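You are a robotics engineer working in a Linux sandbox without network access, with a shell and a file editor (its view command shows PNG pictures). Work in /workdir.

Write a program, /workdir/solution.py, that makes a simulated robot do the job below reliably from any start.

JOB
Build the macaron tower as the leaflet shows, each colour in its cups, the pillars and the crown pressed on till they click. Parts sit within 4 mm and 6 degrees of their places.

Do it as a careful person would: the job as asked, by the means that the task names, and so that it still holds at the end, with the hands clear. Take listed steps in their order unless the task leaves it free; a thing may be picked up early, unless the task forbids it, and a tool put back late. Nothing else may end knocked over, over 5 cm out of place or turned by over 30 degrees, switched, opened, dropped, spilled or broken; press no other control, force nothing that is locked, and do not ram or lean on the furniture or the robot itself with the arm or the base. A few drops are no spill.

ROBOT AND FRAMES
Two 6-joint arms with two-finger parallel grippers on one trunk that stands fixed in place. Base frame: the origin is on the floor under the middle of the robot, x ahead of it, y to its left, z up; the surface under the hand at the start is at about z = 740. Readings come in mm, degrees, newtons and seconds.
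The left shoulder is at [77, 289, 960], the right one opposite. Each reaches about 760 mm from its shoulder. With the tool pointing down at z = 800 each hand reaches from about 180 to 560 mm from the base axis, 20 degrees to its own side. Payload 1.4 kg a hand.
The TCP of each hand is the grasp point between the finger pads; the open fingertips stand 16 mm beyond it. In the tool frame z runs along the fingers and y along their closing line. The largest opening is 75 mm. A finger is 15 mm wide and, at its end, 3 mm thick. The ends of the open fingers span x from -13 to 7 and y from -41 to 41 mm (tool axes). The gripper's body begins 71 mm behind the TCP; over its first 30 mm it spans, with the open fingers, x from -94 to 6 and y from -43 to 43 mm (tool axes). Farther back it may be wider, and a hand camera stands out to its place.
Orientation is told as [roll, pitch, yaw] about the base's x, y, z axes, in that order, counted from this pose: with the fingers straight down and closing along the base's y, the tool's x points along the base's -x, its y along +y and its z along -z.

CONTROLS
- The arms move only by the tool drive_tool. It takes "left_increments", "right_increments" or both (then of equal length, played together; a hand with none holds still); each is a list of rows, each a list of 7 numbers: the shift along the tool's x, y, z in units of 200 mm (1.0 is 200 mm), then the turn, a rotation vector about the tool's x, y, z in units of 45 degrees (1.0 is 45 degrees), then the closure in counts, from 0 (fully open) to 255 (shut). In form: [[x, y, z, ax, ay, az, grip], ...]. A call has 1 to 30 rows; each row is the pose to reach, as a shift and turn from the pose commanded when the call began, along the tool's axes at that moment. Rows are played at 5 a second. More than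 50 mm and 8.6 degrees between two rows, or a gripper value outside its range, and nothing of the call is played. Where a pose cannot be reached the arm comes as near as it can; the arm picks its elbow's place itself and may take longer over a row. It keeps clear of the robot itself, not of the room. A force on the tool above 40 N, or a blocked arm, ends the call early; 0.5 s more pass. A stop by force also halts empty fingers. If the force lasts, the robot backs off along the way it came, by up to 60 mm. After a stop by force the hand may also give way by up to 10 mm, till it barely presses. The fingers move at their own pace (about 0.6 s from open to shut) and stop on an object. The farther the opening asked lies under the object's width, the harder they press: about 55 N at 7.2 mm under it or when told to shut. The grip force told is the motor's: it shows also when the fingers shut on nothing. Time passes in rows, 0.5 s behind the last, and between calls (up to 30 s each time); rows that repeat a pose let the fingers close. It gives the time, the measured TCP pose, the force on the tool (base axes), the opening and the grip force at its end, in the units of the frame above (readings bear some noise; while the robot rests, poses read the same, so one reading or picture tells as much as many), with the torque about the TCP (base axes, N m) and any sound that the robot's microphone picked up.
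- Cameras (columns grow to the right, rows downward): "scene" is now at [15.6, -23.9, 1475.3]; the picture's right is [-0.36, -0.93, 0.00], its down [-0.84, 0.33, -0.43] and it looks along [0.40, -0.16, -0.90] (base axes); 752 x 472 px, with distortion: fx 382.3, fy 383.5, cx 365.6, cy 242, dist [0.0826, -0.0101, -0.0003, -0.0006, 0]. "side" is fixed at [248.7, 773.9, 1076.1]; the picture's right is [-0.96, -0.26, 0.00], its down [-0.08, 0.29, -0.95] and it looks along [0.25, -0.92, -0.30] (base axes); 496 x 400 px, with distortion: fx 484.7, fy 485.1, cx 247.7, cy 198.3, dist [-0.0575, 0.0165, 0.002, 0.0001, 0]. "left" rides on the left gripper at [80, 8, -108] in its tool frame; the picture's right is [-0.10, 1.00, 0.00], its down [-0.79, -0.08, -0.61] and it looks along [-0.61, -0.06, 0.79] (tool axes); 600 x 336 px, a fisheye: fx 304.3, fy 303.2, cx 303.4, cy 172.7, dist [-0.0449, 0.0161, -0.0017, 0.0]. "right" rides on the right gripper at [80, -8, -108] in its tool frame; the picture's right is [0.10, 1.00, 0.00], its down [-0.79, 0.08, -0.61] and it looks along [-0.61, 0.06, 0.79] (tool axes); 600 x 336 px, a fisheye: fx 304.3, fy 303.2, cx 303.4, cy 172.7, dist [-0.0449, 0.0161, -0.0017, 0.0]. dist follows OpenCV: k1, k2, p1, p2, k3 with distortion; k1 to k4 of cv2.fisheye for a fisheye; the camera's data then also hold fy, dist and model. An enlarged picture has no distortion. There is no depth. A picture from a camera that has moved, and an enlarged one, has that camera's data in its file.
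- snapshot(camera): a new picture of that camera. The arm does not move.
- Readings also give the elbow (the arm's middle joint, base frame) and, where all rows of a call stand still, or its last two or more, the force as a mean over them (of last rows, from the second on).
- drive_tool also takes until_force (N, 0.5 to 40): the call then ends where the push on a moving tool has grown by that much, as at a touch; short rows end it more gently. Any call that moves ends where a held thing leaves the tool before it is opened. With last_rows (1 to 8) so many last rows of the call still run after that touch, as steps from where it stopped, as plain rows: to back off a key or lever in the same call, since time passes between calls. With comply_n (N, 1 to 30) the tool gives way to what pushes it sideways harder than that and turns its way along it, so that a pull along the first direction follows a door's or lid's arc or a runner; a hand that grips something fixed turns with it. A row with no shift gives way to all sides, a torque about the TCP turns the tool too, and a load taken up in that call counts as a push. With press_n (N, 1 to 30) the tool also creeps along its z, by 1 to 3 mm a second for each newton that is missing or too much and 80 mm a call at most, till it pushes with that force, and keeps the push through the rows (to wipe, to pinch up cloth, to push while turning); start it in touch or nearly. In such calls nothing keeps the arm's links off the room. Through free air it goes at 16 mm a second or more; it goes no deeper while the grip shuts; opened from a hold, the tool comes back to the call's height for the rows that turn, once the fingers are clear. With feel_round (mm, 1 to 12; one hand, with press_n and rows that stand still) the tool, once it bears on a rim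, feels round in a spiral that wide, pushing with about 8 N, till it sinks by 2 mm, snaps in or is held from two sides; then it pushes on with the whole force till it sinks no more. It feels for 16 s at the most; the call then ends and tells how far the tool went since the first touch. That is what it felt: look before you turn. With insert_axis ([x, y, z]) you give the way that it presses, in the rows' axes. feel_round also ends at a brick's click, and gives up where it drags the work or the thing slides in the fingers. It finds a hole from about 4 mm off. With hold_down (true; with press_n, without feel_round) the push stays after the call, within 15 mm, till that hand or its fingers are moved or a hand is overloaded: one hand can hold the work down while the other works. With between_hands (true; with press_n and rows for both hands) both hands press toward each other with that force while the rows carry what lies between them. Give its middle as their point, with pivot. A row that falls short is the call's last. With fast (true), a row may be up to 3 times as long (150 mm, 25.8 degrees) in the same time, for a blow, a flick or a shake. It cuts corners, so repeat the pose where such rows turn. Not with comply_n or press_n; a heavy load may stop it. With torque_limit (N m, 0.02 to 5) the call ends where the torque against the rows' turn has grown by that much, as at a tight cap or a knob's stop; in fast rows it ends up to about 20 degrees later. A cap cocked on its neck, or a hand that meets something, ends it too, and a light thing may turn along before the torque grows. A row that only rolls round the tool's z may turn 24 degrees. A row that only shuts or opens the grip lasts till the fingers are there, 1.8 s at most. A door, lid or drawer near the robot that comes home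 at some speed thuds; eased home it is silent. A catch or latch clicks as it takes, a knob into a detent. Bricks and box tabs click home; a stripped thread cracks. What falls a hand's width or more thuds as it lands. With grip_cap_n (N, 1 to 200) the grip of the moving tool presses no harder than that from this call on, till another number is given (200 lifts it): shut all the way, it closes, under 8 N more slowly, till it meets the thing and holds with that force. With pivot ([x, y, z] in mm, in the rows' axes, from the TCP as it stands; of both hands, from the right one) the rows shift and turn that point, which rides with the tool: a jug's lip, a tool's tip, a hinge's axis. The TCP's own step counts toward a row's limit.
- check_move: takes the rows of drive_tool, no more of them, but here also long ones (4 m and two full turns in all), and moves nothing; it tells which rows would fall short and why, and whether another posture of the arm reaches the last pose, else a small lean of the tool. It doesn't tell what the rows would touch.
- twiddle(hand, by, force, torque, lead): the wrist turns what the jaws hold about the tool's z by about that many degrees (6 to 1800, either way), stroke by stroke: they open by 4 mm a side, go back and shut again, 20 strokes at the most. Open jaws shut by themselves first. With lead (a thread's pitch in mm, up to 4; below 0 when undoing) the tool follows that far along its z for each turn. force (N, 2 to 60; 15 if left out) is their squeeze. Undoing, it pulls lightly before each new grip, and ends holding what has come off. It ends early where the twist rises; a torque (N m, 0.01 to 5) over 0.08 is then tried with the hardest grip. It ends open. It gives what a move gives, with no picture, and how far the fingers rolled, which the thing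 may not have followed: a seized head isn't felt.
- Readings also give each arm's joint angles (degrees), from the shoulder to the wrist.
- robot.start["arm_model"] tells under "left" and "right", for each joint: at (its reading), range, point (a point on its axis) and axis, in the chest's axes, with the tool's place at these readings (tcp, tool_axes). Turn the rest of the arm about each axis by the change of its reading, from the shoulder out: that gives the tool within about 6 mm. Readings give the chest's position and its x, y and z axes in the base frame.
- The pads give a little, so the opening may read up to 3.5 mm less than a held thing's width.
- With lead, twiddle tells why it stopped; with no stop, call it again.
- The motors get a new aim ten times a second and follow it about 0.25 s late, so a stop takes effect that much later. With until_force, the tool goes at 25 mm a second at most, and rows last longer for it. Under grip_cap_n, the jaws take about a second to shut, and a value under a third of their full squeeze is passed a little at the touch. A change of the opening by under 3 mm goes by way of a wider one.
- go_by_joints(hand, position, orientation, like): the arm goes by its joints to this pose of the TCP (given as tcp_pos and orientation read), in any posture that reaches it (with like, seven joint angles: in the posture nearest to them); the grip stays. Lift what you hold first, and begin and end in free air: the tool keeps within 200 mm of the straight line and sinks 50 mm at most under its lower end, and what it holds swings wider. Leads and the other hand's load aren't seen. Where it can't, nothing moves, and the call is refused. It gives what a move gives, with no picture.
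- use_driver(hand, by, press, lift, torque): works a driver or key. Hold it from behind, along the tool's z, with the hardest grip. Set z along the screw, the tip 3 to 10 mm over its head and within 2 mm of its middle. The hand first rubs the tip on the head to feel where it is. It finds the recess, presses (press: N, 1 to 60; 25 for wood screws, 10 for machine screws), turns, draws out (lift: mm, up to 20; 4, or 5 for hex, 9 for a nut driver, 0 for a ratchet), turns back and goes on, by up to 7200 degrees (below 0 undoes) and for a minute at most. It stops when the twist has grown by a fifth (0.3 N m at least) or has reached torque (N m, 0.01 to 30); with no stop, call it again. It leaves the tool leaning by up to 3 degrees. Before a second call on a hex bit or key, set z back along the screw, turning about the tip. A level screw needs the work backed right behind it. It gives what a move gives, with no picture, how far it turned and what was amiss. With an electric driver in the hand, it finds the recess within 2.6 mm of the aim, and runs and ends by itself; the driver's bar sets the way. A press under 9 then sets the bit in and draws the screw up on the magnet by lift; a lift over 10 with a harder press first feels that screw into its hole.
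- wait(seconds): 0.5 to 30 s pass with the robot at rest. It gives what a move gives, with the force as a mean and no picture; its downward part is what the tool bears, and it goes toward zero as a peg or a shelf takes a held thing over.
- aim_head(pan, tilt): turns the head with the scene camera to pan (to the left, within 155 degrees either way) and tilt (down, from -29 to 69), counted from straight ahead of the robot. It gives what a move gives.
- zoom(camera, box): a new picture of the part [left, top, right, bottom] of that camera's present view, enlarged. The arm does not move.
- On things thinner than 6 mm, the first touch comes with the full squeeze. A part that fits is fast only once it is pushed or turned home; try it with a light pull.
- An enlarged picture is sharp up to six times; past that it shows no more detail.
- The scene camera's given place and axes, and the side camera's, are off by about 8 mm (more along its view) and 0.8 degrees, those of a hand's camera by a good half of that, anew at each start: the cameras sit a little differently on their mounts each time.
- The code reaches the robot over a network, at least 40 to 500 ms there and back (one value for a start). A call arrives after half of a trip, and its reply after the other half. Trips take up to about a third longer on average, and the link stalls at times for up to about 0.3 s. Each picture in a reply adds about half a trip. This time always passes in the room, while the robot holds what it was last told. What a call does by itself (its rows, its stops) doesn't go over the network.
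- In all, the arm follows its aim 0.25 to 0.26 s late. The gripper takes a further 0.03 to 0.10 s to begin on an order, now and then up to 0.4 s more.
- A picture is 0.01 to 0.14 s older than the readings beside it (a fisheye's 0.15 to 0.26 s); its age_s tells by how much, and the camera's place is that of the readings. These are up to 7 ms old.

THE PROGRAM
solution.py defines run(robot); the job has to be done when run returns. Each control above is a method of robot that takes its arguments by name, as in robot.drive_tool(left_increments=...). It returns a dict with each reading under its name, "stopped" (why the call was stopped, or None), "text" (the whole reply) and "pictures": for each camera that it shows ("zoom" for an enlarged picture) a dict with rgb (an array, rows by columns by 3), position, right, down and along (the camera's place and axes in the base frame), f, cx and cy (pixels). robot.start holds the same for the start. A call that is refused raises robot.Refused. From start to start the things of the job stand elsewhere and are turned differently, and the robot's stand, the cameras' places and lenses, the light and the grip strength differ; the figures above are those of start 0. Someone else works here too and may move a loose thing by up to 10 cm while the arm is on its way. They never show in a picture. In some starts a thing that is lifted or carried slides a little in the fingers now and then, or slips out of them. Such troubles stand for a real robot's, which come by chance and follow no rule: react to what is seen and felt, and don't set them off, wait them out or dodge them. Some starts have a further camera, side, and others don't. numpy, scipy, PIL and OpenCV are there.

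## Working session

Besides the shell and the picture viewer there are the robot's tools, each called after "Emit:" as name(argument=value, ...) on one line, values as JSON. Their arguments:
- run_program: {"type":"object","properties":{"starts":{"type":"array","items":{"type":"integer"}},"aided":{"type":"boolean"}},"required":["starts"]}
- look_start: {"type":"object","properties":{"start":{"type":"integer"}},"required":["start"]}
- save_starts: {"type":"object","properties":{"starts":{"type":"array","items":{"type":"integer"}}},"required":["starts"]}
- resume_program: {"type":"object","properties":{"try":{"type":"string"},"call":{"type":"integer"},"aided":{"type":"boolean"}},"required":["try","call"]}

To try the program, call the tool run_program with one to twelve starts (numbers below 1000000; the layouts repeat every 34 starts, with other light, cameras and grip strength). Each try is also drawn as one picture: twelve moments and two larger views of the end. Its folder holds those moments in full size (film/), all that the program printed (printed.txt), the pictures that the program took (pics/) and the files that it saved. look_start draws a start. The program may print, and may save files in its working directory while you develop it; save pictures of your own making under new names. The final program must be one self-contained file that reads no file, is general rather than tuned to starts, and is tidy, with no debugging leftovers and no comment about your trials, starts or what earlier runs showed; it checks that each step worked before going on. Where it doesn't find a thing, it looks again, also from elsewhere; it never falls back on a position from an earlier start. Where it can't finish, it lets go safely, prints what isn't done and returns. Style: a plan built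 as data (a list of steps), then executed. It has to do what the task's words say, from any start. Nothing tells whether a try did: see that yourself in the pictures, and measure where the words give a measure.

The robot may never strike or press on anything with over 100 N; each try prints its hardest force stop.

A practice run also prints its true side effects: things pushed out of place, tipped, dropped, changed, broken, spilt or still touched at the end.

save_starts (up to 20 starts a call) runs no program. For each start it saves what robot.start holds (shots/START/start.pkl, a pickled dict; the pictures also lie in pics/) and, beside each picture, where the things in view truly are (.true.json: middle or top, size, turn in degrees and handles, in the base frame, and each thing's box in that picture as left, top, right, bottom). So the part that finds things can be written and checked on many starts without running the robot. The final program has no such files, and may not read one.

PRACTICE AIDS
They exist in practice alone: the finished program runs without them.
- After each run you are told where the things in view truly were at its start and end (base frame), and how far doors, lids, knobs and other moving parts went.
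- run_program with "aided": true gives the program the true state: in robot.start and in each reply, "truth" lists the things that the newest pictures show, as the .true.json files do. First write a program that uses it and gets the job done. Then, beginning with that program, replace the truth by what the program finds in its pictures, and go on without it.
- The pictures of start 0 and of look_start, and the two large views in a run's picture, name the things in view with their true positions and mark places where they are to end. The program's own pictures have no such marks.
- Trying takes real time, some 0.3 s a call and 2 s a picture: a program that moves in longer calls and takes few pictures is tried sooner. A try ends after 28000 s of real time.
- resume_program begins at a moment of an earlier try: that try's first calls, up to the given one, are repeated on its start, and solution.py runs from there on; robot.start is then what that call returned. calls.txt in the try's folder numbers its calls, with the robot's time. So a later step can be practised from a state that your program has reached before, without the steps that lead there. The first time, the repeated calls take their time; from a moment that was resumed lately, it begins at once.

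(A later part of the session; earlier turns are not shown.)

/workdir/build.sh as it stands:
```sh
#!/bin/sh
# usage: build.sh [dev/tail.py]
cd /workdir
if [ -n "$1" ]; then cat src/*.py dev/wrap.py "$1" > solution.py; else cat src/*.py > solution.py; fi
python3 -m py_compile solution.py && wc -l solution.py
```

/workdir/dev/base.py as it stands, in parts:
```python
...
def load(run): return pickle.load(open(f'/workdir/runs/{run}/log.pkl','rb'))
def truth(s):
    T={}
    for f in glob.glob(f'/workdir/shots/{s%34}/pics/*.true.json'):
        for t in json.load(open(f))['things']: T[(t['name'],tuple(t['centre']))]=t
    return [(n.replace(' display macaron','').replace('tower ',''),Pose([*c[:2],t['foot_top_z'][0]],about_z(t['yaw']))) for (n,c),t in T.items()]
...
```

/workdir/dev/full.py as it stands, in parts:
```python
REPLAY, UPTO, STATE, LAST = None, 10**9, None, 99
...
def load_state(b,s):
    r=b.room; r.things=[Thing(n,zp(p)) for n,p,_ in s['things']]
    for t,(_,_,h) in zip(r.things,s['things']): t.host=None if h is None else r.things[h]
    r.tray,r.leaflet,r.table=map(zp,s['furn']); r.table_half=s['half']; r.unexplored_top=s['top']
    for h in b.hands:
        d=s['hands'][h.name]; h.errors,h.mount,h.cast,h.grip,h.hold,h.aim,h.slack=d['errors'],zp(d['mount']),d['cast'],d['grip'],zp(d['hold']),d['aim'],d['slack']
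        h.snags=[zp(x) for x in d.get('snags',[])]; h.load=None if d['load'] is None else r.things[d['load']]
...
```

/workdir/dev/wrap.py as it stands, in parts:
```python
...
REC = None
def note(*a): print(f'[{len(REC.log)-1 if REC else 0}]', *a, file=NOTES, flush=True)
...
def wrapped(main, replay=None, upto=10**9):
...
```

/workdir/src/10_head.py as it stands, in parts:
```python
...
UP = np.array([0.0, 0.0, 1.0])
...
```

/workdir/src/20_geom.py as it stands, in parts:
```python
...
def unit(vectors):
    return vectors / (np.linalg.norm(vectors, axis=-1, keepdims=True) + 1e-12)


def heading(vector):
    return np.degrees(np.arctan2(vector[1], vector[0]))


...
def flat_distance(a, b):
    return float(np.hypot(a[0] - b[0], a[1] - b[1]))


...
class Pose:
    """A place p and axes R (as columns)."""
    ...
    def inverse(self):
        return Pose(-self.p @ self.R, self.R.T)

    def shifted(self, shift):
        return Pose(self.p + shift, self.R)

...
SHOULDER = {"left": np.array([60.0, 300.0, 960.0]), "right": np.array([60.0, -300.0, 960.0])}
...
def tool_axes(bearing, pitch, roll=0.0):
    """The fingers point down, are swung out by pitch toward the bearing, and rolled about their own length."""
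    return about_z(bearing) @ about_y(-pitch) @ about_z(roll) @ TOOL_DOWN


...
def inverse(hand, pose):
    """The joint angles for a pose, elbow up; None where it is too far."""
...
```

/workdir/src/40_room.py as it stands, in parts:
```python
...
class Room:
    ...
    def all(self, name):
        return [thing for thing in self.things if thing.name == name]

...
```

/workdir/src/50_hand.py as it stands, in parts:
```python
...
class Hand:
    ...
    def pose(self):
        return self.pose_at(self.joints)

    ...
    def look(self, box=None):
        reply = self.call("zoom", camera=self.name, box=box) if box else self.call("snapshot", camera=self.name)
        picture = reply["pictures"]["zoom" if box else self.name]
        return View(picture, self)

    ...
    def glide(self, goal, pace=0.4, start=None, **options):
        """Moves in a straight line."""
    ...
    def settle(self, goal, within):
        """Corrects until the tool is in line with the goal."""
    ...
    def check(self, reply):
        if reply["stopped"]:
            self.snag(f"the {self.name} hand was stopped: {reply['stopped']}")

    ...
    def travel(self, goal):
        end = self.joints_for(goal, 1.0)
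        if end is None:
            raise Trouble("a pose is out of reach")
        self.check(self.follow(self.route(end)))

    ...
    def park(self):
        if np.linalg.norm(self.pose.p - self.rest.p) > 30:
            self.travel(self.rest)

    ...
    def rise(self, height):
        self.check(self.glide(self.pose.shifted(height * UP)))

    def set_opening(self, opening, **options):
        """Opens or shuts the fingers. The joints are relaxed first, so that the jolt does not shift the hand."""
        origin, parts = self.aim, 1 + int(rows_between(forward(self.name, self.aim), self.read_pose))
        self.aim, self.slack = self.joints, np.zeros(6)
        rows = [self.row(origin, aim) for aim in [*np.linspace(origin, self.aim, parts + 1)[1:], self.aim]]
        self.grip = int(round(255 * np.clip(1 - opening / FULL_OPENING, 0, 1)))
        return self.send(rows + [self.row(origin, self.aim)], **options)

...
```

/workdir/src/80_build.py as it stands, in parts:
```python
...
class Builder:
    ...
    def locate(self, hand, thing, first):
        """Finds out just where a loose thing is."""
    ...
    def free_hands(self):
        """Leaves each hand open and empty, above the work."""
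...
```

Emit:
resume_program(try="022_start29", call=90, aided=true)

```text
start 29: the program ran to its end; ended at 1371 s after 518 calls; force stops 0; side effects: none; picture: runs/024_start29/film.png
truly, at the start (base frame, mm): tower base middle [521.0, -111.0, 762.0], turned -90.0 degrees; large tier middle [444.0, -404.0, 751.0], turned -84.0 degrees; small tier middle [673.0, -507.0, 751.0], turned 144.0 degrees; pink display macaron middle [368.0, 363.0, 753.0], turned 81.0 degrees; yellow display macaron middle [371.0, -206.0, 753.0], turned -85.0 degrees; pink display macaron middle [552.0, 27.0, 753.0], turned 85.0 degrees; yellow display macaron middle [493.0, 348.0, 753.0], turned 35.0 degrees; pink display macaron middle [775.0, 287.0, 753.0], turned 139.0 degrees; yellow display macaron middle [648.0, 179.0, 757.0], turned 60.0 degrees; green display macaron middle [781.0, 139.0, 753.0], turned -77.0 degrees; brown display macaron middle [380.0, -10.0, 753.0], turned -80.0 degrees; green display macaron middle [392.0, 196.0, 757.0], turned -34.0 degrees; brown display macaron middle [572.0, 159.0, 757.0], turned -14.0 degrees; purple display macaron middle [474.0, 32.0, 753.0], turned -112.0 degrees; purple display macaron middle [663.0, 284.0, 757.0], turned -157.0 degrees; purple display macaron middle [466.0, 177.0, 757.0], turned 70.0 degrees
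truly, at the end (base frame, mm): tower base middle [521.0, -111.0, 762.0], turned -90.0 degrees; large tier middle [521.0, -111.0, 833.0], turned 89.0 degrees; small tier middle [673.0, -507.0, 751.0], turned 144.0 degrees; pink display macaron middle [581.0, -77.0, 771.0], turned 7.0 degrees; yellow display macaron middle [579.0, -145.0, 771.0], turned -84.0 degrees; pink display macaron middle [521.0, -179.0, 771.0], turned 84.0 degrees; yellow display macaron middle [463.0, -145.0, 771.0], turned 12.0 degrees; pink display macaron middle [462.0, -77.0, 771.0], turned 94.0 degrees; yellow display macaron middle [522.0, -44.0, 771.0], turned 27.0 degrees; green display macaron middle [785.0, 147.0, 753.0], turned -108.0 degrees; brown display macaron middle [558.0, -75.0, 840.0], turned -96.0 degrees; green display macaron middle [558.0, -148.0, 840.0], turned -155.0 degrees; brown display macaron middle [572.0, 159.0, 757.0], turned -14.0 degrees; purple display macaron middle [474.0, 32.0, 753.0], turned -112.0 degrees; purple display macaron middle [663.0, 284.0, 757.0], turned -155.0 degrees; purple display macaron middle [466.0, 177.0, 757.0], turned 70.0 degrees
EXC Trouble('the green is not where it was')
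calls 519 wall 1441 in robot 1413
```

```bash
cd /workdir && grep -v "jaw\|settled" runs/024_start29/notes.txt | cut -c1-170 | head -150
```

```text
[0] STEP 2 ('fill', 'pink', 'base', 120) t 188.4
[0]  take pink [361.7 366.4 739.4] left lean 20 cost 12.6 -> [ 355. -176.  740.]
[4]   located pink [-0.7 -1.6  2.1  0.2]
[6]   touch [-0.1  0.6  1.7 -0.1  0.1 -0.1] F [0.  0.5 0.8]
[8]   held w 39.9 off [ 0.3  0.1 -1.8]
[11]   load [-0.7  0.2 -1.1  0.1 -0.1 -0.1]
[13]   touch [ 0.3  0.7  5.2  0.  -0.2  0. ] F [ 0.5 -0.4  3.8]
[15]  take pink [ 355.  -174.5  744.1] right lean 30 cost 5.5 -> [573.3 -75.9 761. ]
[18]   located pink [-2.8 -2.5  0.6  0.1]
[20]   touch [ 1.  -0.3  1.1 -0.1 -0.2 -0.2] F [-0.4  0.   1.7]
[22]   held w 39.4 off [ 0.3 -1.2 -1.5]
[25]   load [-0.4  0.1 -0.8  0.   1.8 -0. ]
[25]   tower base [-1.8  0.4 -0.7 -0.1] z0 2.3 twist 0.0 
[30]   touch [-0.  -1.7  0.9 -0.   0.1 -0.4] F [-0.7  0.2  0.8]
[36]   touch [ 0.3  1.2  1.9  0.  -0.5  0.3] F [0.1 0.4 1.7]
[38]   touch [ 1.6  1.9  2.7  0.3 -0.5  0. ] F [0.  0.5 0.4]
[39]   touch [-0.  -0.9  1.9  0.1 -0.2 -0.1] F [0.9 0.8 0.5]
[43]   tower base [ 0.8 -1.3  1.4 -0.2] z0 3.7 twist 0.0 
[44]   VERDICT pink [1.7 1.  0.1] 0.94 68
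[44] STEP 3 ('fill', 'yellow', 'base', 180) t 284.7
[44]  take yellow [642.3 182.1 743.6] left lean 30 cost 7.4 -> [513.9 -42.6 761.7]
[47]   located yellow [-0.4 -2.7 -0.6  0.3]
[49]   touch [-0.8  0.5 -3.3  0.   0.4 -0.1] F [-6.5  1.   1.1]
[51]   held w 39.7 off [ 1.5 -0.4  1.3]
[54]   load [-0.6  0.  -0.7  0.   0.6 -0. ]
[54]   tower base [ 1.5  1.1 -2.1 -0.2] z0 1.7 twist 0.0 
[58]   touch [-0.7 -0.8  0.4 -0.   0.1 -0.3] F [-0.3  0.6  1.7]
[62]   tower base [0.2 0.3 0.1 0. ] z0 1.7 twist 0.0 
[63]   VERDICT yellow [ 1.1 -0.9  0.1] 0.88 38
[63] STEP 4 ('fill', 'pink', 'base', 240) t 323.8
[63]  DRAG pink [769.4 289.2 738.6] left lean 50 cost 1.7 -> [679.4 396.4 738.6]
[66]   located pink [ 1.1  0.7  1.7 -0.1]
[69]   touch [ 3.8 -1.5  8.1 -0.2 -0.9 -0.1] F [-4.7  0.8  1.7]
[71]   touch [-0.8 -1.2  0.7 -0.2  0.3  0. ] F [ 3.1 -0.7 -1.1]
[78]   !! TROUBLE in locate : the pink is not where it was
[79]  SEARCH ['pink']
[81]  take pink [771.2 285.  740. ] left lean 55 cost 38.9 -> [ 355. -232.  740.]
[84]   located pink [ 0.7 -0.6 -3.4 -0.3]
[86]   touch [-0.1  1.4  0.4  0.1 -0.   0.1] F [ 0.8 -0.8 -0.2]
[88]   held w 42.2 off [ 1.  -2.7  2.1]
[92]   load [-2.4  0.7 -0.   0.1  0.6 -0.5]
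[94]   touch [ 1.6 -2.7  4.6 -0.4 -0.2 -0.2] F [-1.8  2.1  2. ]
[96]  take pink [ 356.9 -236.9  744.4] right lean 0 cost 0.2 -> [456.5 -74.5 759.7]
[100]   located pink [-0.6  0.8  0.5 -0.1]
[103]   touch [ 0.3 -0.3  0.3  0.2 -0.   0.3] F [0.  0.8 0.7]
[105]   held w 40.0 off [ 0.1  0.1 -0.5]
[108]   load [-0.2  0.2 -0.7  0.1 -0.3 -0. ]
[108]   tower base [-0.6  1.5 -0.2  0.6] z0 1.6 twist 0.0 
[110]   touch [-1.3  1.   0.2 -0.2  0.  -0.1] F [-0.3 -1.5  0.6]
[112]   touch [-1.2 -0.2  0.5  0.2  0.2  0.1] F [-1.1 -0.2  0.9]
[114]   touch [-0.7 -0.6 -0.4  0.2  0.1 -0.1] F [-3.3 -2.2  1.9]
[118]   tower base [ 1.2 -1.2  0.8 -0. ] z0 2.4 twist 0.0 
[119]   VERDICT pink [-0.2  0.2  0.2] 0.88 63
[119] STEP 5 ('fill', 'yellow', 'base', 300) t 453.4
[119]  take yellow [487.8 351.6 738.9] left lean 30 cost 8.0 -> [ 456.6 -142.7  760.4]
[122]   located yellow [-1.1 -2.1  1.3 -0.6]
[124]   touch [-1.5 -0.2  0.4 -0.1  0.4  0.2] F [-1.1 -0.9  0.2]
[126]   held w 39.5 off [ 1.3  0.  -0.9]
[129]   load [-0.5  0.1 -0.6  0.1  0.2 -0.2]
[129]   tower base [ 0.4  0.6 -1.7 -0.2] z0 0.7 twist 0.0 
[133]   touch [-0.4  0.3 -1.3  0.1  0.1 -0.1] F [ 0.7 -1.6  1. ]
[137]   tower base [ 0.7  0.8  0.7 -0.2] z0 1.4 twist 0.0 
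[138]   VERDICT yellow [ 2.5 -2.   0.1] 0.75 33
[138]   !! TROUBLE in attempt : the yellow macaron sits askew
[138]  take yellow [ 459.9 -143.   759.5] right lean 0 cost 0.6 -> [ 457.4 -140.9  759.4]
[141]   tower base [-2.4 -0.5  0.1  0.6] z0 1.5 twist 0.0 
[141]   located yellow [-2.4  0.3 -0.2  0.1]
[143]   touch [ 2.3  0.7  2.5  0.  -0.4 -0.1] F [-0.6 -0.6  1. ]
[148]   touch [ 1.1 -0.3  0.2  0.  -0.1  0. ] F [-1.8 -0.4  1.4]
[150]   >> {} stopped in row 7 (right hand): the held thing left the tool; the commanded pose is now the measured one at [ 460.9 -140.3  834.8] F [-4.4 -2.6 -0.2]
[150]   !! TROUBLE in take : the right hand was stopped: stopped in row 7 (right hand): the held thing left the tool; the commanded pose is now the measured one
[151]  SEARCH ['yellow']
[153]  take yellow [ 459.7 -146.   759.5] right lean 0 cost 1.0 -> [ 455.4 -142.1  759.5]
[156]   tower base [ 1.3 -2.8 -0.  -0.4] z0 1.5 twist 0.0 
[156]   located yellow [-0.  0.  1.  0.]
[158]   touch [-0.1  0.4 -1.6 -0.1  0.3  0.2] F [1.2 0.6 1.3]
[160]   held w 40.0 off [-0.1  0.1  2. ]
[163]   load [-0.  -0.  -1.9 -0.  -0.7  0. ]
[163]   tower base [-0.7  2.8  0.   0.4] z0 1.5 twist 0.0 
[165]   touch [ 0.5  0.2  0.2 -0.  -0.2  0.4] F [-0.5 -0.9  0.6]
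[169]   tower base [ 0.5 -1.3  0.5 -0.1] z0 2.0 twist 0.0 
[170]   VERDICT yellow [2.7 0.4 0. ] 0.70 31
[170]   !! TROUBLE in attempt : the yellow macaron sits askew
[170]  take yellow [ 459.1 -142.8  760.1] right lean 0 cost 0.9 -> [ 456.4 -143.2  760. ]
[171]   tower base [-0.1 -0.1 -0.1  0. ] z0 2.0 twist 0.0 
[171]   located yellow [-1.  -0.4  0.8  0.2]
[173]   touch [-0.5 -0.4  0.7  0.2 -0.1  0.3] F [-0.4  0.4  0.5]
[175]   held w 39.9 off [-0.3  0.1 -0.4]
[178]   load [ 0.4 -0.  -0.7  0.  -0.2 -0. ]
[178]   tower base [ 0.3 -0.2 -0.2 -0.1] z0 1.7 twist 0.0 
[180]   touch [-0.8 -0.   0.1 -0.1  0.1  0.3] F [-0.9 -0.9  0.7]
[184]   tower base [-0.2  0.8  0.6  0.1] z0 2.3 twist 0.0 
[185]   VERDICT yellow [ 2.  -0.4  0. ] 0.72 29
[185] STEP 6 ('press', 'long pillar', 'base') t 584.3
[185]  take long pillar [370.7 -97.6 740.2] right lean 0 cost 1.8 -> [ 515.4 -108.8  772.3]
[188]   located long pillar [-0.7  1.3  0.8  0. ]
[190]   touch [-0.3 -0.4 -0.2  0.2 -0.  -0. ] F [0.4 0.4 1.3]
[192]   held w 24.6 off [ 1.1  1.1 -0.8]
[196]   load [ 1.   0.1 -0.9 -0.1  2.   0. ]
[196]   tower base [ 0.  -2.5 -0.  -0.3] z0 2.3 twist 0.0 
[202]   touch [-2.1  1.3 -0.4  0.2  0.3  0.2] F [-1.8 -0.2  0.5]
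[203]   >> {} heard: snap at [ 515.4 -112.4  815.8] F [-4.5 -1.7  1.3]
[203]   touch [-1.4  0.2  2.6  0.1  0.2  0.2] F [-4.5 -1.7  1.3]
[206]   tower base [ 0.   1.3 -0.5  0.3] z0 1.8 twist 0.0 
[206]   VERDICT long pillar [ 0.   0.3 -0.4] 1.00 52
[206] STEP 7 ('stack', 'large tier', 'long pillar') t 625.9
[206]  take large tier [ 438.5 -404.9  740.1] right lean 0 cost 2.7 -> [ 515.4 -110.   824.3]
[210]   located large tier [-0.7 -0.   2.2 -0.1]
[212]   touch [-1.7  0.3 -0.5  0.  -0.  -0.3] F [-1.  -0.3  0.1]
[214]   held w 30.6 off [-1.7  1.7 -0.1]
[217]   load [ 0.7 -0.3 -0.7  0.3  0.5 -0.2]
[217]   tower base [0. 0. 0. 0.] z0 1.8 twist 0.0 NOT SEEN
[220]   touch [-0.1  0.2  0.9 -0.   0.2  0.1] F [ 3.2  1.9 -2.2]
[221]   touch [-0.3 -0.8  0.9  0.2  0.2 -0.3] F [-1.2 -1.   0.8]
[224]   tower large tier [ 0.5 -0.4 -0.4 -0.3] z0 1.4 twist -0.3 
[224]   VERDICT large tier [ 0.  -0.1  0.1] 0.98 275
[224] STEP 8 ('fill', 'green', 'large tier', 45) t 670.9
[224]  take green [386.6 198.8 743.4] left lean 0 cost 6.4 -> [355. -64. 740.]
[228]   located green [-1.4  0.   2.   0.4]
[230]   touch [-0.2  0.5 -0.3 -0.   0.1  0. ] F [-2.   0.9  0.8]
[232]   held w 39.5 off [-0.2 -0.   0.2]
[236]   load [-0.2 -0.  -1.2 -0.   0.1 -0. ]
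[238]   touch [ 0.2  1.   5.5  0.2  0.  -0.1] F [ 1.7 -1.8  4.7]
[240]  take green [355.4 -60.7 743.8] right lean 20 cost 3.6 -> [ 552.3 -147.6  828.9]
[245]   located green [-5.1 -0.8  1.   0.1]
[247]   touch [ 1.   0.  -1.  -0.   0.1 -0.1] F [-0.4 -0.8  0.3]
[249]   held w 39.9 off [ 0.8 -0.8  0.2]
[252]   load [-0.   0.1 -0.7 -0.   1.3  0. ]
[252]   tower large tier [-0.4 -0.8 -0.3 -0.4] z0 1.1 twist -0.7 
[254]   touch [-0.9 -0.9  1.  -0.2 -0.  -0.1] F [3.3 1.3 0.8]
[256]   touch [ 0.1  0.  -1.8  0.   0.2 -0.3] F [-1.3 -0.5  0.4]
[259]   tower large tier [-0.2 -0.   1.1 -0. ] z0 2.2 twist -0.7 
[260]   VERDICT green [0.7 0.5 0. ] 0.76 55
[260] STEP 9 ('fill', 'brown', 'large tier', 135) t 749.7
[260]  take brown [374.8  -8.  739.9] right lean 30 cost 5.2 -> [552.6 -75.1 829.7]
[262]   located brown [-2.7  0.2  3.6  0.1]
[264]   touch [-0.2 -1.8 -1.2 -0.   0.1 -0.2] F [-0.2 -0.1  1.3]
[266]   held w 39.6 off [1.  1.  0.9]
[269]   load [-0.4  0.  -1.   0.1  0.7 -0.2]
[269]   tower large tier [-1.1 -0.3 -0.4 -0.4] z0 1.8 twist -1.2 
[271]   touch [-0.1 -0.6 -0.8  0.1 -0.2  0.1] F [-0.3  1.2  0.9]
[274]   tower large tier [-0.   0.7  0.9  0. ] z0 2.7 twist -1.2 
[275]   VERDICT brown [-0.4  0.5  0. ] 0.79 37
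[275] STEP 10 ('fill', 'green', 'large tier', 225) t 778.2
[275]  DRAG green [775.9 139.8 739.9] left lean 57 cost 4.2 -> [741.7 233.8 739.9]
[280]   located green [ 0.4 -2.5  1.1  0.1]
[283]   touch [ 4.4  1.2  7.6 -0.1 -1.1  0.1] F [-4.3  0.7  1.6]
[285]   touch [-0.7  1.9 -0.5  0.   0.3  0.1] F [ 3.9 -0.7 -2.9]
[289]   MOVED green [742.  231.3 741. ] [780.9 134.4 738.1]
[289]   located green [ 39.4 -97.4  -3.4  -3.7]
```

View /workdir/runs/024_start29/film.png

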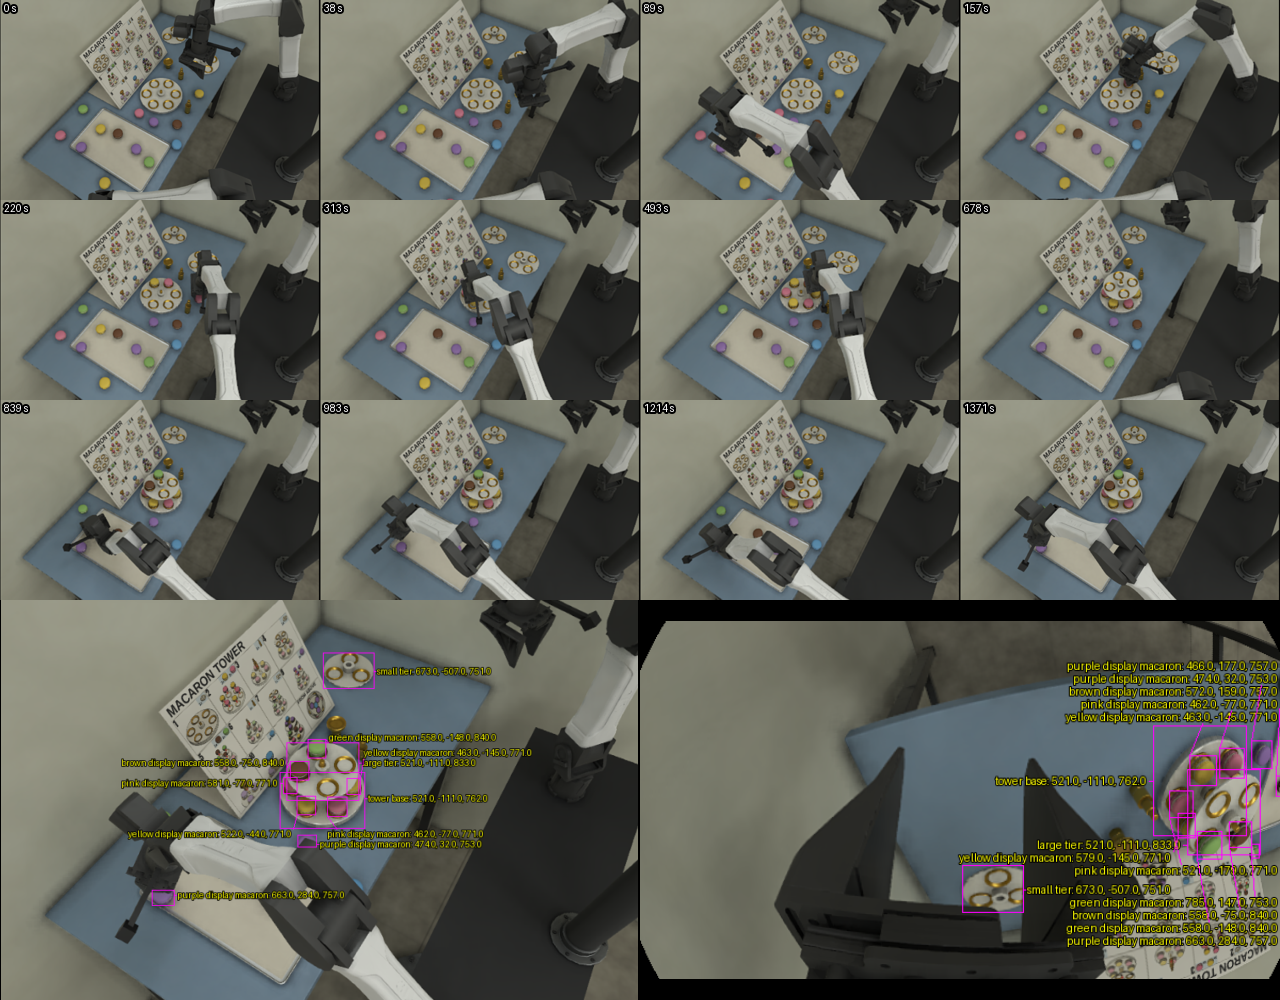

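```bash
cd /workdir && grep -v "jaw" runs/024_start29/notes.txt | cut -c1-170 | sed -n '/STEP 10/,$p' | head -120
```

```text
[275] STEP 10 ('fill', 'green', 'large tier', 225) t 778.2
[275]  DRAG green [775.9 139.8 739.9] left lean 57 cost 4.2 -> [741.7 233.8 739.9]
[280]   located green [ 0.4 -2.5  1.1  0.1]
[282]   settled 0 [ 0.4  2.3 -1.4]
[283]   touch [ 4.4  1.2  7.6 -0.1 -1.1  0.1] F [-4.3  0.7  1.6]
[285]   touch [-0.7  1.9 -0.5  0.   0.3  0.1] F [ 3.9 -0.7 -2.9]
[289]   MOVED green [742.  231.3 741. ] [780.9 134.4 738.1]
[289]   located green [ 39.4 -97.4  -3.4  -3.7]
[289]   dragged to [781.4 133.8 737.5]
[289]  DRAG green [781.4 133.8 737.5] left lean 63 cost 5.2 -> [741.4 203.1 737.5]
[292]   located green [-3.2  0.3  2.4 -0.2]
[294]   settled 0 [ 1.  -0.1 -0.2]
[295]   touch [ 3.5 -0.9  8.9 -0.2 -0.7  0.1] F [-4.1  0.7  2.4]
[297]   touch [ 0.2 -1.2  1.5 -0.   0.  -0.1] F [ 2.5 -1.7 -2.1]
[299]   MOVED green [738.2 203.4 740. ] [779.5 138.5 740.7]
[299]   located green [ 41.  -64.5   1.1   1.2]
[299]   dragged to [779.1 138.9 741.1]
[299]  DRAG green [779.1 138.9 741.1] left lean 57 cost 4.0 -> [742.9 274.1 741.1]
[304]   located green [-3.2 -3.7 -3.6  0. ]
[306]   settled 0 [ 1.7  0.1 -0.7]
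[307]   touch [ 3.9 -1.5  6.8 -0.3 -0.9 -0.1] F [-4.3  0.6  2.6]
[309]   touch [-0.6 -0.9  0.6 -0.2  0.2 -0.1] F [ 3.3 -0.2 -1.4]
[317]   !! TROUBLE in locate : the green is not where it was
[318]  SEARCH ['green']
[320]  DRAG green [776.5 137.9 740. ] left lean 57 cost 4.4 -> [742.3 231.8 740. ]
[324]   located green [ 0.7 -0.7  0.7 -0.2]
[326]   settled 0 [-1.5 -0.1 -1.9]
[327]   touch [ 3.7 -1.3  8.6 -0.1 -1.4 -0.2] F [-3.2  0.9  2.2]
[329]   touch [ 0.1  0.8 -2.4 -0.1  0.5  0.3] F [ 4.  -0.7 -2. ]
[333]   MOVED green [743.  231.1 740.7] [777.9 141.1 739. ]
[333]   located green [ 35.2 -90.3  -2.    0.6]
[333]   dragged to [778.2 140.8 738.7]
[333]  DRAG green [778.2 140.8 738.7] left lean 57 cost 5.4 -> [742.  276.  738.7]
[336]   located green [-2.4 -0.2  1.6 -0.5]
[338]   settled 0 [0.4 1.9 0. ]
[339]   touch [ 3.6 -1.4  9.2 -0.3 -1.4 -0. ] F [-4.9  1.6  1.8]
[341]   touch [ 1.  -2.4  0.7 -0.4 -0.4 -0.1] F [ 3.  -0.6 -2.1]
[345]   MOVED green [739.5 275.8 740.3] [772.4 160.7 739.1]
[345]   located green [  33.2 -115.6   -1.6    0.4]
[345]   dragged to [772.8 160.2 738.7]
[345]  DRAG green [772.8 160.2 738.7] left lean 50 cost 3.5 -> [741.7 276.1 738.7]
[348]   located green [-0.8 -1.3  1.9  0.1]
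[350]   settled 0 [ 0.4 -0.6  1.1]
[351]   touch [ 3.5 -1.4  8.5 -0.1 -1.  -0.2] F [-5.2  1.9  1.4]
[353]   touch [ 0.6  0.6  0.9 -0.3  0.1  0.1] F [ 3.7  0.1 -2.2]
[357]   MOVED green [740.9 274.8 740.7] [773.4 157.4 739.4]
[357]   located green [  32.6 -117.7   -1.5    0. ]
[357]   dragged to [773.6 157.1 739.1]
[357]  DRAG green [773.6 157.1 739.1] left lean 50 cost 3.8 -> [742.5 273.  739.1]
[360]   located green [-0.6 -0.8  1.5  0.1]
[363]   settled 1 [-0.1 -0.8  3.4]
[364]   touch [ 2.9 -2.   8.2 -0.4 -1.4 -0.1] F [-1.6 -0.2  1.9]
[366]   touch [-1.7 -0.4 -3.8 -0.1  0.3  0.2] F [ 3.7 -0.6 -1.7]
[368]   MOVED green [741.9 272.2 740.6] [775.4 153.5 739.4]
[368]   located green [  33.5 -118.8   -1.3    0.3]
[368]   dragged to [775.4 153.4 739.4]
[368]  DRAG green [775.4 153.4 739.4] left lean 50 cost 4.4 -> [741.2 247.4 739.4]
[371]   located green [-2.4  0.2  0.9  0.2]
[373]   settled 0 [ 0.1  0.6 -2.1]
[374]   touch [ 3.6 -2.3  8.5 -0.3 -1.4 -0.1] F [-4.8  1.4  2.1]
[376]   touch [-0.2 -1.4  0.6 -0.1  0.  -0. ] F [ 4.3 -0.6 -1.6]
[378]   MOVED green [738.8 247.6 740.3] [778.9 150.4 739.7]
[378]   located green [ 40.  -97.   -0.5  -1.1]
[378]   dragged to [778.8 150.5 739.8]
[378]  DRAG green [778.8 150.5 739.8] left lean 57 cost 4.8 -> [742.6 285.8 739.8]
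[383]   located green [-4.9 -3.  -2.1 -0.2]
[385]   settled 0 [-0.3 -0.  -1.8]
[386]   touch [ 3.7 -1.   9.3 -0.2 -0.9  0. ] F [-0.2  1.   0.1]
[388]   touch [-0.6 -1.8  0.1 -0.4 -0.1  0.3] F [ 3.3 -0.9 -1.8]
[395]   !! TROUBLE in locate : the green is not where it was
[396]  SEARCH ['green']
[398]  DRAG green [776.1 149.1 740. ] left lean 57 cost 4.4 -> [741.9 243.1 740. ]
[402]   located green [ 0.  -1.5  0.6 -0.1]
[404]   settled 0 [-0.   0.2 -2.2]
[405]   touch [ 3.4 -2.5  7.9 -0.3 -1.  -0.4] F [-1.5  0.6  2.7]
[407]   touch [ 0.4 -0.9  0.3 -0.1 -0.1 -0.2] F [ 3.4 -0.5 -1.9]
[411]   MOVED green [741.9 241.6 740.6] [779.3 145.9 738.6]
[411]   located green [ 37.7 -96.1  -2.4   1. ]
[411]   dragged to [779.6 145.5 738.2]
[411]  DRAG green [779.6 145.5 738.2] left lean 57 cost 5.8 -> [743.3 280.7 738.2]
[414]   located green [-2.4  0.2  1.7 -0.6]
[418]   settled 2 [-1.8 -0.2 -1.9]
[419]   touch [ 3.8 -1.6  8.4 -0.2 -1.3 -0.1] F [ 0.9 -0.6  0.5]
[421]   touch [ 1.  -1.3  1.3 -0.1 -0.2 -0.3] F [ 2.  -0.4 -1.7]
[427]   !! TROUBLE in locate : the green is not where it was
[428]  SEARCH ['green']
[430]  DRAG green [776.3 148.4 740. ] left lean 57 cost 4.4 -> [742.1 242.3 740. ]
[434]   located green [ 0.8 -1.4  0.8 -0.3]
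[436]   settled 0 [-0.2 -0.5 -1.1]
[437]   touch [ 4.1  0.4  8.5 -0.2 -1.1  0. ] F [-1.8  0.8  1.9]
[439]   touch [-1.4 -0.9 -1.1  0.1 -0.   0. ] F [ 3.7 -1.3 -2.3]
[443]   MOVED green [742.9 241.  740.8] [779.  149.7 738.1]
[443]   located green [ 36.6 -91.9  -3.3   1.8]
[443]   dragged to [779.5 149.1 737.5]
[443]  DRAG green [779.5 149.1 737.5] left lean 50 cost 6.0 -> [743.3 284.3 737.5]
[446]   located green [-1.  -0.4  2.5  0. ]
[449]   settled 1 [-0.3 -0.6 -0.4]
[450]   touch [ 3.  -1.4  9.1 -0.4 -0.9  0. ] F [-2.5  1.   0.8]
[452]   touch [-0.5  0.7 -1.6 -0.1  0.2  0.1] F [ 7.4  0.9 -2.8]
[458]   !! TROUBLE in locate : the green is not where it was
[459]  SEARCH ['green']
[461]  DRAG green [777.5 149.8 740. ] left lean 57 cost 4.6 -> [741.2 285.  740. ]
[465]   located green [-1.2 -3.8 -2.1 -0. ]
[467]   settled 0 [-0.5  0.6 -0.1]
[468]   touch [ 1.8 -0.5  6.5 -0.5 -1.1  0. ] F [-3.9  0.6  1.8]
[470]   touch [ 0.1 -0.9  0.3 -0.3 -0.2  0.3] F [ 2.3  0.4 -1.2]
[477]   !! TROUBLE in locate : the green is not where it was
[478]  SEARCH ['green']
[480]  DRAG green [778.2 148.9 740. ] left lean 57 cost 4.6 -> [742.  284.1 740. ]
[484]   located green [-1.5 -3.3 -2.2  0.6]
[486]   settled 0 [-0.3  0.1 -0.8]
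[487]   touch [ 2.4 -1.1  7.3 -0.2 -0.9 -0. ] F [-4.6  2.1  1.1]
[489]   touch [-0.1 -0.3  0.3  0.  -0.1  0.1] F [ 3.4 -0.3 -1.7]
[497]   !! TROUBLE in locate : the green is not where it was
[498]  SEARCH ['green']
[500]  DRAG green [779.1 146.5 740. ] left lean 57 cost 4.6 -> [742.9 281.8 740. ]
[504]   located green [-2.2 -2.2 -1.9  0.4]
[507]   settled 1 [0.9 0.2 1.3]
[508]   touch [ 2.1 -0.4  7.2 -0.1 -1.   0.2] F [-0.9  0.2  1.7]
[510]   touch [-0.3 -2.  -0.7  0.1  0.1  0.2] F [ 3.2 -0.2 -1.3]
```

```bash
cd /workdir && python3 dev/see.py 024_start29 66 73 280 287; cat dev/tr.py
```

```text
import pickle,sys
L=pickle.load(open(f'/workdir/runs/{sys.argv[1]}/log.pkl','rb'));names=sys.argv[2].split(',');a=int(sys.argv[3]) if len(sys.argv)>3 else 0;b=int(sys.argv[4]) if len(sys.argv)>4 else 10**9
t=0;last={}
for i,e in enumerate(L):
    t=e['r'].get('t') or t
    T=e['r'].get('truth') or []
    T=T['things'] if isinstance(T,dict) else T
    if a<=i<=b and e['c'] in('snapshot','zoom'):
        o=[(x['name'][:6],[int(v) for v in x['centre']],x['yaw'],x['tilt']) for x in T if any(n in x['name'] for n in names)]
        o=[x for x in o if x not in last.get('all',[])];last.setdefault('all',[]).extend(o)
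        if o: print(i,'t',t,*o)
```

View /workdir/dev/t.png

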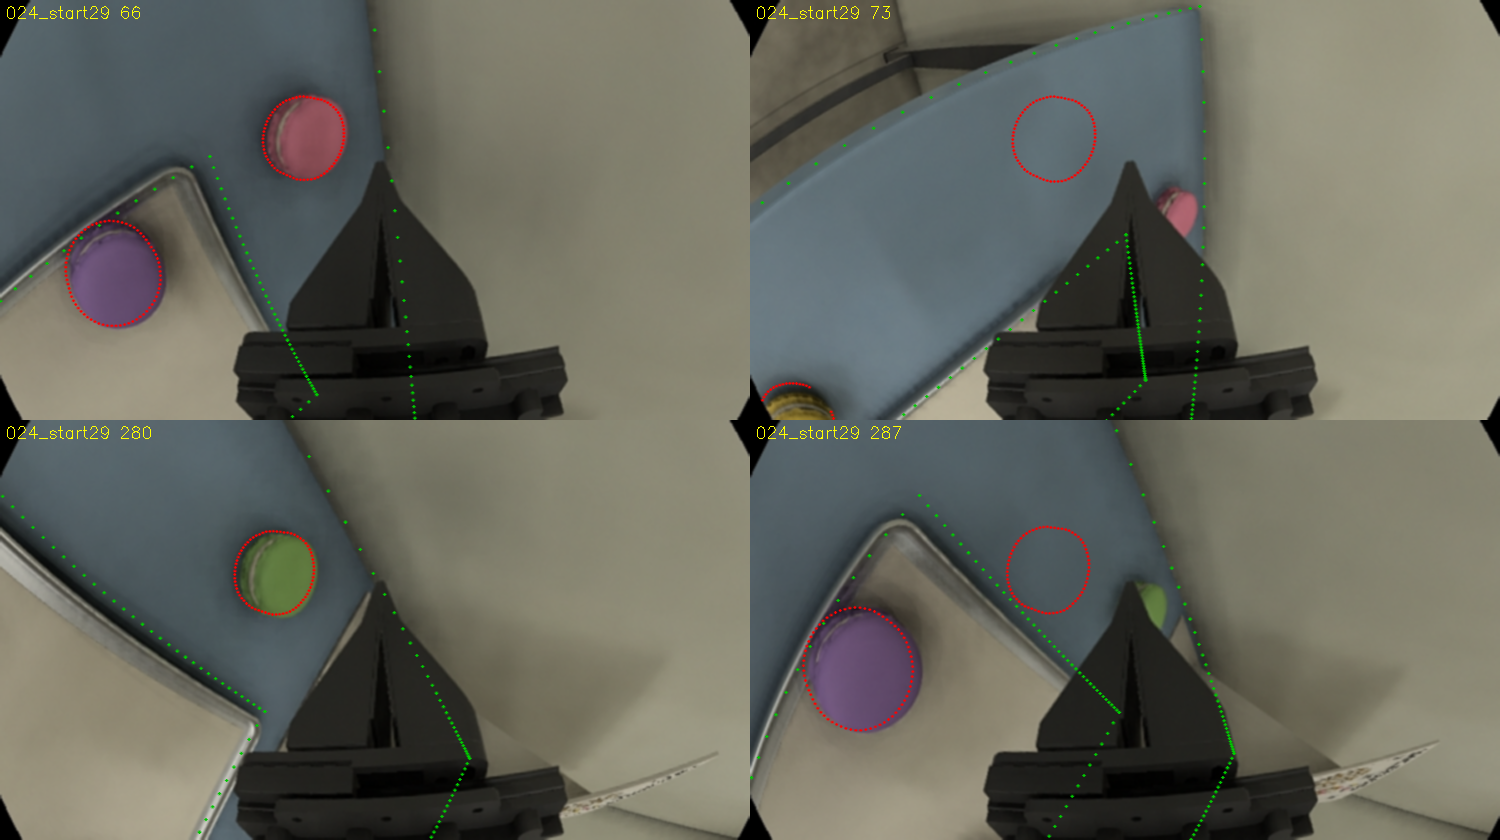

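```bash
cd /workdir && cat dev/exp1.py | head -40; cat > dev/exp2.py <<'EOF'
exec(open('/workdir/dev/full.py').read().split('def main')[0])
def tru(name, near):
    T=REC.truth; T=T['things'] if isinstance(T,dict) else T
    T=[x for x in T if name in x['name']]
    x=min(T,key=lambda x:flat_distance(x['centre'],near)); return np.array(x['centre'],float),x['yaw'],x['tilt']
def trial(b,thing,pull,back,press,lean,roll,pace=0.15):
    hand=b.hands[1]; sh=SHOULDER['left']; pull=np.array([*pull,0.])
    def touch():
        spot=thing.pose.p+UP*(26-max(back-10,0)*0.29)-back*unit(pull)
        axes=tool_axes(heading(spot-sh),lean,roll)
        return Pose(spot-axes@np.array([2.25,2.4*np.sign(-axes[2,1]),16]),axes)
    b.locate(hand,thing,touch().shifted(45*UP))
    p0=tru(thing.name,thing.pose.p); t=touch()
    hand.travel(t.shifted(30*UP)); hand.check(hand.glide(t.shifted(10*UP))); hand.settle(t.shifted(10*UP),2)
    s=t.shifted(-press*UP)
    hand.check(hand.glide(s,0.2,touching=True))
    hand.check(hand.glide(s.shifted(pull),pace,s,touching=True))
    hand.rise(45)
    hand.look()
    p1=tru(thing.name,thing.pose.p); thing.pose=thing.pose.shifted((p1[0]-p0[0])*[1,1,0])
    note('RESULT',thing.name,'pull',pull,'back',back,'press',press,'lean',lean,'roll',roll,'moved',p1[0]-p0[0],p0[1:],p1[1:])
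def main(robot):
    global BUILDER
    b=BUILDER=Builder(robot)
    load_state(b,pickle.load(open(f'/workdir/runs/{STATE[0]}/states.pkl','rb'))[STATE[1]])
    b.hands[0].park(); b.hands[1].set_opening(0,grip_cap_n=25)
    for name,pull,back,press,lean,roll in TRIALS:
        thing=max(b.room.all(name),key=lambda t:t.pose.p[0])
        try: trial(b,thing,pull,back,press,lean,roll)
        except Trouble as e: note('RESULT trouble',e); b.free_hands(); b.hands[1].set_opening(0,grip_cap_n=25)
run = wrapped(main, REPLAY, UPTO)
EOF
cat > dev/cfg.py <<'EOF'
STATE=('022_start29',90)
TRIALS=[('pink',(-15,30),10,9,50,90),('pink',(-15,30),14,9,50,90),('pink',(0,-30),14,16,50,-90),('pink',(0,30),17,9,50,90),('pink',(-15,25),12,4,50,-90),
('green',(-10,30),14,9,57,90),('green',(-10,30),17,12,57,90),('green',(-5,30),14,5,57,-90)]
EOF
./build.sh dev/exp2.py
```

```text
def main(robot):
    global BUILDER
    b=BUILDER=Builder(robot); s=pickle.load(open(f'/workdir/runs/{STATE[0]}/states.pkl','rb'))[STATE[1]]; load_state(b,s)
    step=PLAN[0]; CUR[:]=[step]; thing=[t for t in b.room.things if t.name=='pink' and t.host][0]
    def drop(h):
        return lambda hand,goal: hand.lower(goal.shifted(h*UP),1.2)
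    def pressed(hand,goal):
        hand.lower(goal.shifted(3*UP),1.2); hand.glide(goal.shifted(-7*UP),0.1,touching=True)
    def twisted(hand,goal):
        hand.lower(goal.shifted(3*UP),1.2); g=goal.shifted(-5*UP); c=Pose((g@hand.hold).p)
        path=[hand.joints]+[hand.joints_for(c@Pose([0,0,0],about_z(a))@c.inverse()@g) for a in (0,4,8,4,0,-4,-8,-4,0)]
        hand.follow(path,0.3,touching=True)
    def creep(hand,goal):
        hand.lower(goal.shifted(3*UP),1.2); hand.send([[0,0,0,0,0,0,hand.grip]]*12,press_n=6,comply_n=1,insert_axis=[float(v) for v in -hand.pose.R[2]])
    def wiggle(hand,goal):
        hand.lower(goal.shifted(3*UP),1.2); g=goal.shifted(-5*UP)
        path=[hand.joints]+[hand.joints_for(g.shifted(toward(a)*3*(1-a/720))) for a in range(0,721,45)]
        hand.follow(path,0.06,touching=True)
    for label,f in eval(PICK):
        for off in ((2.2,0),(-2.2,0),(0,2.2)):
            try:
                thing.host=None; way=b.planner(thing).direct(place_for(step,b.room)); hand=way.hand; b.take(thing,way)
                goal=b.line_up(step,way,35); R=about_z(heading(goal.R[:,0])); f(hand,goal.shifted(R@[*off,0]))
                miss=(hand.pose.p-goal.p)@R; F=hand.reading('contact_force'); b.let_go(hand); hand.look()
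                T=REC.truth['things'] if isinstance(REC.truth,dict) else REC.truth
                D=[x for x in T if 'base' in x['name']][0]; c=np.array(D['centre'][:2])+68*toward(D['yaw'])[:2]
                M=min((x for x in T if 'pink' in x['name']),key=lambda x:flat_distance(x['centre'],c))
                print(label,off,'hand',miss,'F',F,'true',np.r_[np.array(M['centre'][:2])-c,0]@R,'h',M['foot_top_z'][1]-M['foot_top_z'][0],D['centre'][:2])
                thing.pose=Pose(place_for(step,b.room).p,thing.pose.R)
            except Trouble as e: print(label,off,e); b.free_hands()
2030 solution.py
```

Emit:
resume_program(try="022_start29", call=90, aided=true)

```text
start 29: the program ran to its end; ended at 379 s after 84 calls; force stops 0; side effects: none; picture: runs/025_start29/film.png
truly, at the start (base frame, mm): tower base middle [521.0, -111.0, 762.0], turned -90.0 degrees; large tier middle [444.0, -404.0, 751.0], turned -84.0 degrees; small tier middle [673.0, -507.0, 751.0], turned 144.0 degrees; pink display macaron middle [368.0, 363.0, 753.0], turned 81.0 degrees; yellow display macaron middle [371.0, -206.0, 753.0], turned -85.0 degrees; pink display macaron middle [552.0, 27.0, 753.0], turned 85.0 degrees; yellow display macaron middle [493.0, 348.0, 753.0], turned 35.0 degrees; pink display macaron middle [775.0, 287.0, 753.0], turned 139.0 degrees; yellow display macaron middle [648.0, 179.0, 757.0], turned 60.0 degrees; green display macaron middle [781.0, 139.0, 753.0], turned -77.0 degrees; brown display macaron middle [380.0, -10.0, 753.0], turned -80.0 degrees; green display macaron middle [392.0, 196.0, 757.0], turned -34.0 degrees; brown display macaron middle [572.0, 159.0, 757.0], turned -14.0 degrees; purple display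 macaron middle [474.0, 32.0, 753.0], turned -112.0 degrees; purple display macaron middle [663.0, 284.0, 757.0], turned -157.0 degrees; purple display macaron middle [466.0, 177.0, 757.0], turned 70.0 degrees
truly, at the end (base frame, mm): tower base middle [521.0, -111.0, 762.0], turned -90.0 degrees; large tier middle [444.0, -404.0, 751.0], turned -84.0 degrees; small tier middle [673.0, -507.0, 751.0], turned 144.0 degrees; pink display macaron middle [368.0, 363.0, 753.0], turned 81.0 degrees; yellow display macaron middle [578.0, -146.0, 771.0], turned -83.0 degrees; pink display macaron middle [521.0, -178.0, 771.0], turned 84.0 degrees; yellow display macaron middle [493.0, 348.0, 753.0], turned 35.0 degrees; pink display macaron middle [768.0, 291.0, 753.0], turned 139.0 degrees; yellow display macaron middle [648.0, 179.0, 757.0], turned 60.0 degrees; green display macaron middle [771.0, 162.0, 753.0], turned -79.0 degrees; brown display macaron middle [380.0, -10.0, 753.0], turned -80.0 degrees; green display macaron middle [392.0, 196.0, 757.0], turned -34.0 degrees; brown display macaron middle [572.0, 159.0, 757.0], turned -14.0 degrees; purple display macaron middle [474.0, 32.0, 753.0], turned -112.0 degrees; purple display macaron middle [663.0, 284.0, 757.0], turned -157.0 degrees; purple display macaron middle [466.0, 177.0, 757.0], turned 70.0 degrees
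calls 85 wall 207 in robot 205
```

```bash
cd /workdir; grep -v "jaw" runs/025_start29/notes.txt | cut -c1-190
```

```text
[4]   located pink [-0.  -6.3 -0.4 -0.8]
[9]   settled 3 [-0.1  0.7 -1. ]
[10]   touch [ 4.6  0.8  6.9  0.3 -1.3 -0. ] F [-4.1 -0.2  2.4]
[11]   touch [ 4.9 -0.3  8.2 -0.3 -1.6  0.2] F [ 5.9 -0.2 -0.8]
[13] RESULT pink pull [-15.  30.   0.] back 10 press 9 lean 50 roll 90 moved [-4.  1.  0.] (139.0, 0) (139.0, 0)
[15]   located pink [-0.8  0.5 -0.1  0.1]
[20]   settled 3 [-0.7 -0.8 -1.4]
[21]   touch [ 3.2  1.3  8.1 -0.3 -1.2  0.2] F [-5.2 -0.7  2.1]
[22]   touch [ 4.4 -0.3  9.6 -0.3 -1.5 -0. ] F [ 4.4  0.6 -2.3]
[24] RESULT pink pull [-15.  30.   0.] back 14 press 9 lean 50 roll 90 moved [-2.  2.  0.] (139.0, 0) (139.0, 0)
[27]   located pink [ 2.5  2.8  2.7 -0. ]
[29]   settled 0 [-0.6 -1.   0.4]
[30]   touch [ 7.9 -0.  16.4 -0.3 -2.2  0.3] F [-2.9  0.   2.4]
[31]   touch [ 7.8  1.7 16.1  0.2 -2.9  0.4] F [-2.3 -0.5  2.1]
[33] RESULT pink pull [  0. -30.   0.] back 14 press 16 lean 50 roll -90 moved [ 0. -3.  0.] (139.0, 0) (139.0, 0)
[36]   located pink [-2.8  0.2 -2.3  0.2]
[38]   settled 0 [-1.1 -0.1 -1.7]
[39]   touch [ 4.9 -0.   9.   0.1 -1.2 -0. ] F [-4.3  0.4  1.7]
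[40]   touch [ 5.  -1.6  8.9 -0.1 -1.5  0.2] F [-5.3  0.   2.8]
[42] RESULT pink pull [ 0. 30.  0.] back 17 press 9 lean 50 roll 90 moved [0. 3. 0.] (139.0, 0) (139.0, 0)
[45]   located pink [ 1.9 -0.4  2.8 -0.1]
[47]   settled 0 [-0.1 -1.1 -1.4]
[48]   touch [ 2.   0.5  4.3 -0.3 -0.9  0. ] F [-5.   1.   1.3]
[49]   touch [ 3.5 -1.1  5.5 -0.  -0.9  0.2] F [ 5.  -1.2 -2.8]
[51] RESULT pink pull [-15.  25.   0.] back 12 press 4 lean 50 roll -90 moved [-1.  1.  0.] (139.0, 0) (139.0, 0)
[54]   located green [-0.8 -4.5 -2.9  0.1]
[60]   settled 4 [-1.3  1.3 -3. ]
[60]   !! TROUBLE in glide : a pose is out of reach
[60] RESULT trouble a pose is out of reach
[65]   located green [-1.3  1.  -0.7  0.2]
[71]   settled 4 [-1.7  0.5 -5.8]
[71]   !! TROUBLE in glide : a pose is out of reach
[71] RESULT trouble a pose is out of reach
[77]   located green [-1.   1.3  4.8  0.2]
[80]   settled 1 [-0.4 -1.8  0.3]
[81]   touch [ 1.3 -1.5  8.7 -0.5 -1.   0. ] F [-3.1  1.1  3.3]
[82]   touch [ 1.6 -6.8  6.6  0.1 -0.8 -0.9] F [ 5.  -1.9 -0.8]
[84] RESULT green pull [-5. 30.  0.] back 14 press 5 lean 57 roll -90 moved [-6. 22.  0.] (-78.0, 0) (-79.0, 0)
```

```bash
cd /workdir && cat > dev/far.py <<'EOF'
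exec(open('/workdir/dev/base.py').read())
for s in range(34):
    o=[]
    for n,p in truth(s):
        d={h:flat_distance(SHOULDER[h],p.p) for h in SHOULDER}; h=min(d,key=d.get)
        if d[h]>660: o.append(f'{n} {p.p[:2].astype(int)} {h[0]} {d[h]:.0f}')
    if o: print(s,*o,sep=' | ')
# tip reach
for lean in (50,57,63,70):
  for swing in (-10,0,10,20):
    best=0
    for r in np.arange(650,800,2.):
        tip=np.array([60+r,300,758.]);R=tool_axes(swing,lean,-90);q=inverse('left',Pose(tip-R@[7,0,16],R))
        if q is not None and q[2]>21 and abs(q[3])<85: best=r
    print(lean,swing,best,end='; ')
  print()
EOF
python3 dev/far.py
```

```text
0 | yellow [687  12] l 690
1 | pink [699  38] l 691
4 | green [723  71] l 701
6 | green [692 106] l 661 | brown [771 125] l 732
8 | small tier [ 631 -673] r 682 | yellow [692  50] l 680
9 | pink [678  -4] r 685 | green [696 109] l 664
11 | small tier [ 719 -622] r 733 | brown [778 177] l 728 | green [753 109] l 719 | brown [666  30] l 663
12 | small tier [ 683 -663] r 721 | yellow [732 106] l 699
16 | small tier [ 667 -618] r 685 | pink [781 159] l 735 | brown [682  72] l 662
17 | small tier [ 666 -650] r 700 | pink [721 -47] r 708 | yellow [718 143] l 676
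19 | green [702 126] l 665
21 | small tier [ 623 -664] r 670 | brown [730 -18] r 727 | green [729 153] l 685
22 | yellow [675  22] l 675
23 | pink [734 -33] r 725 | yellow [734 116] l 699
24 | small tier [ 666 -606] r 679 | pink [754  48] l 738 | purple [693  37] l 685
25 | yellow [675  -5] r 682
26 | small tier [ 629 -663] r 675
27 | small tier [ 628 -733] r 714 | brown [ 709 -112] r 676 | purple [751 -40] r 738
28 | purple [692  75] l 671
29 | pink [775 287] l 715 | green [781 139] l 739
30 | green [674  31] l 670
32 | small tier [ 680 -552] r 669 | yellow [729  82] l 704 | brown [713 184] l 663
33 | yellow [695 -40] r 686 | green [710  86] l 684 | purple [727 209] l 673
50 -10 736.0; 50 0 726.0; 50 10 712.0; 50 20 692.0; 
57 -10 752.0; 57 0 744.0; 57 10 728.0; 57 20 708.0; 
63 -10 762.0; 63 0 754.0; 63 10 738.0; 63 20 718.0; 
70 -10 768.0; 70 0 760.0; 70 10 746.0; 70 20 724.0; 
```

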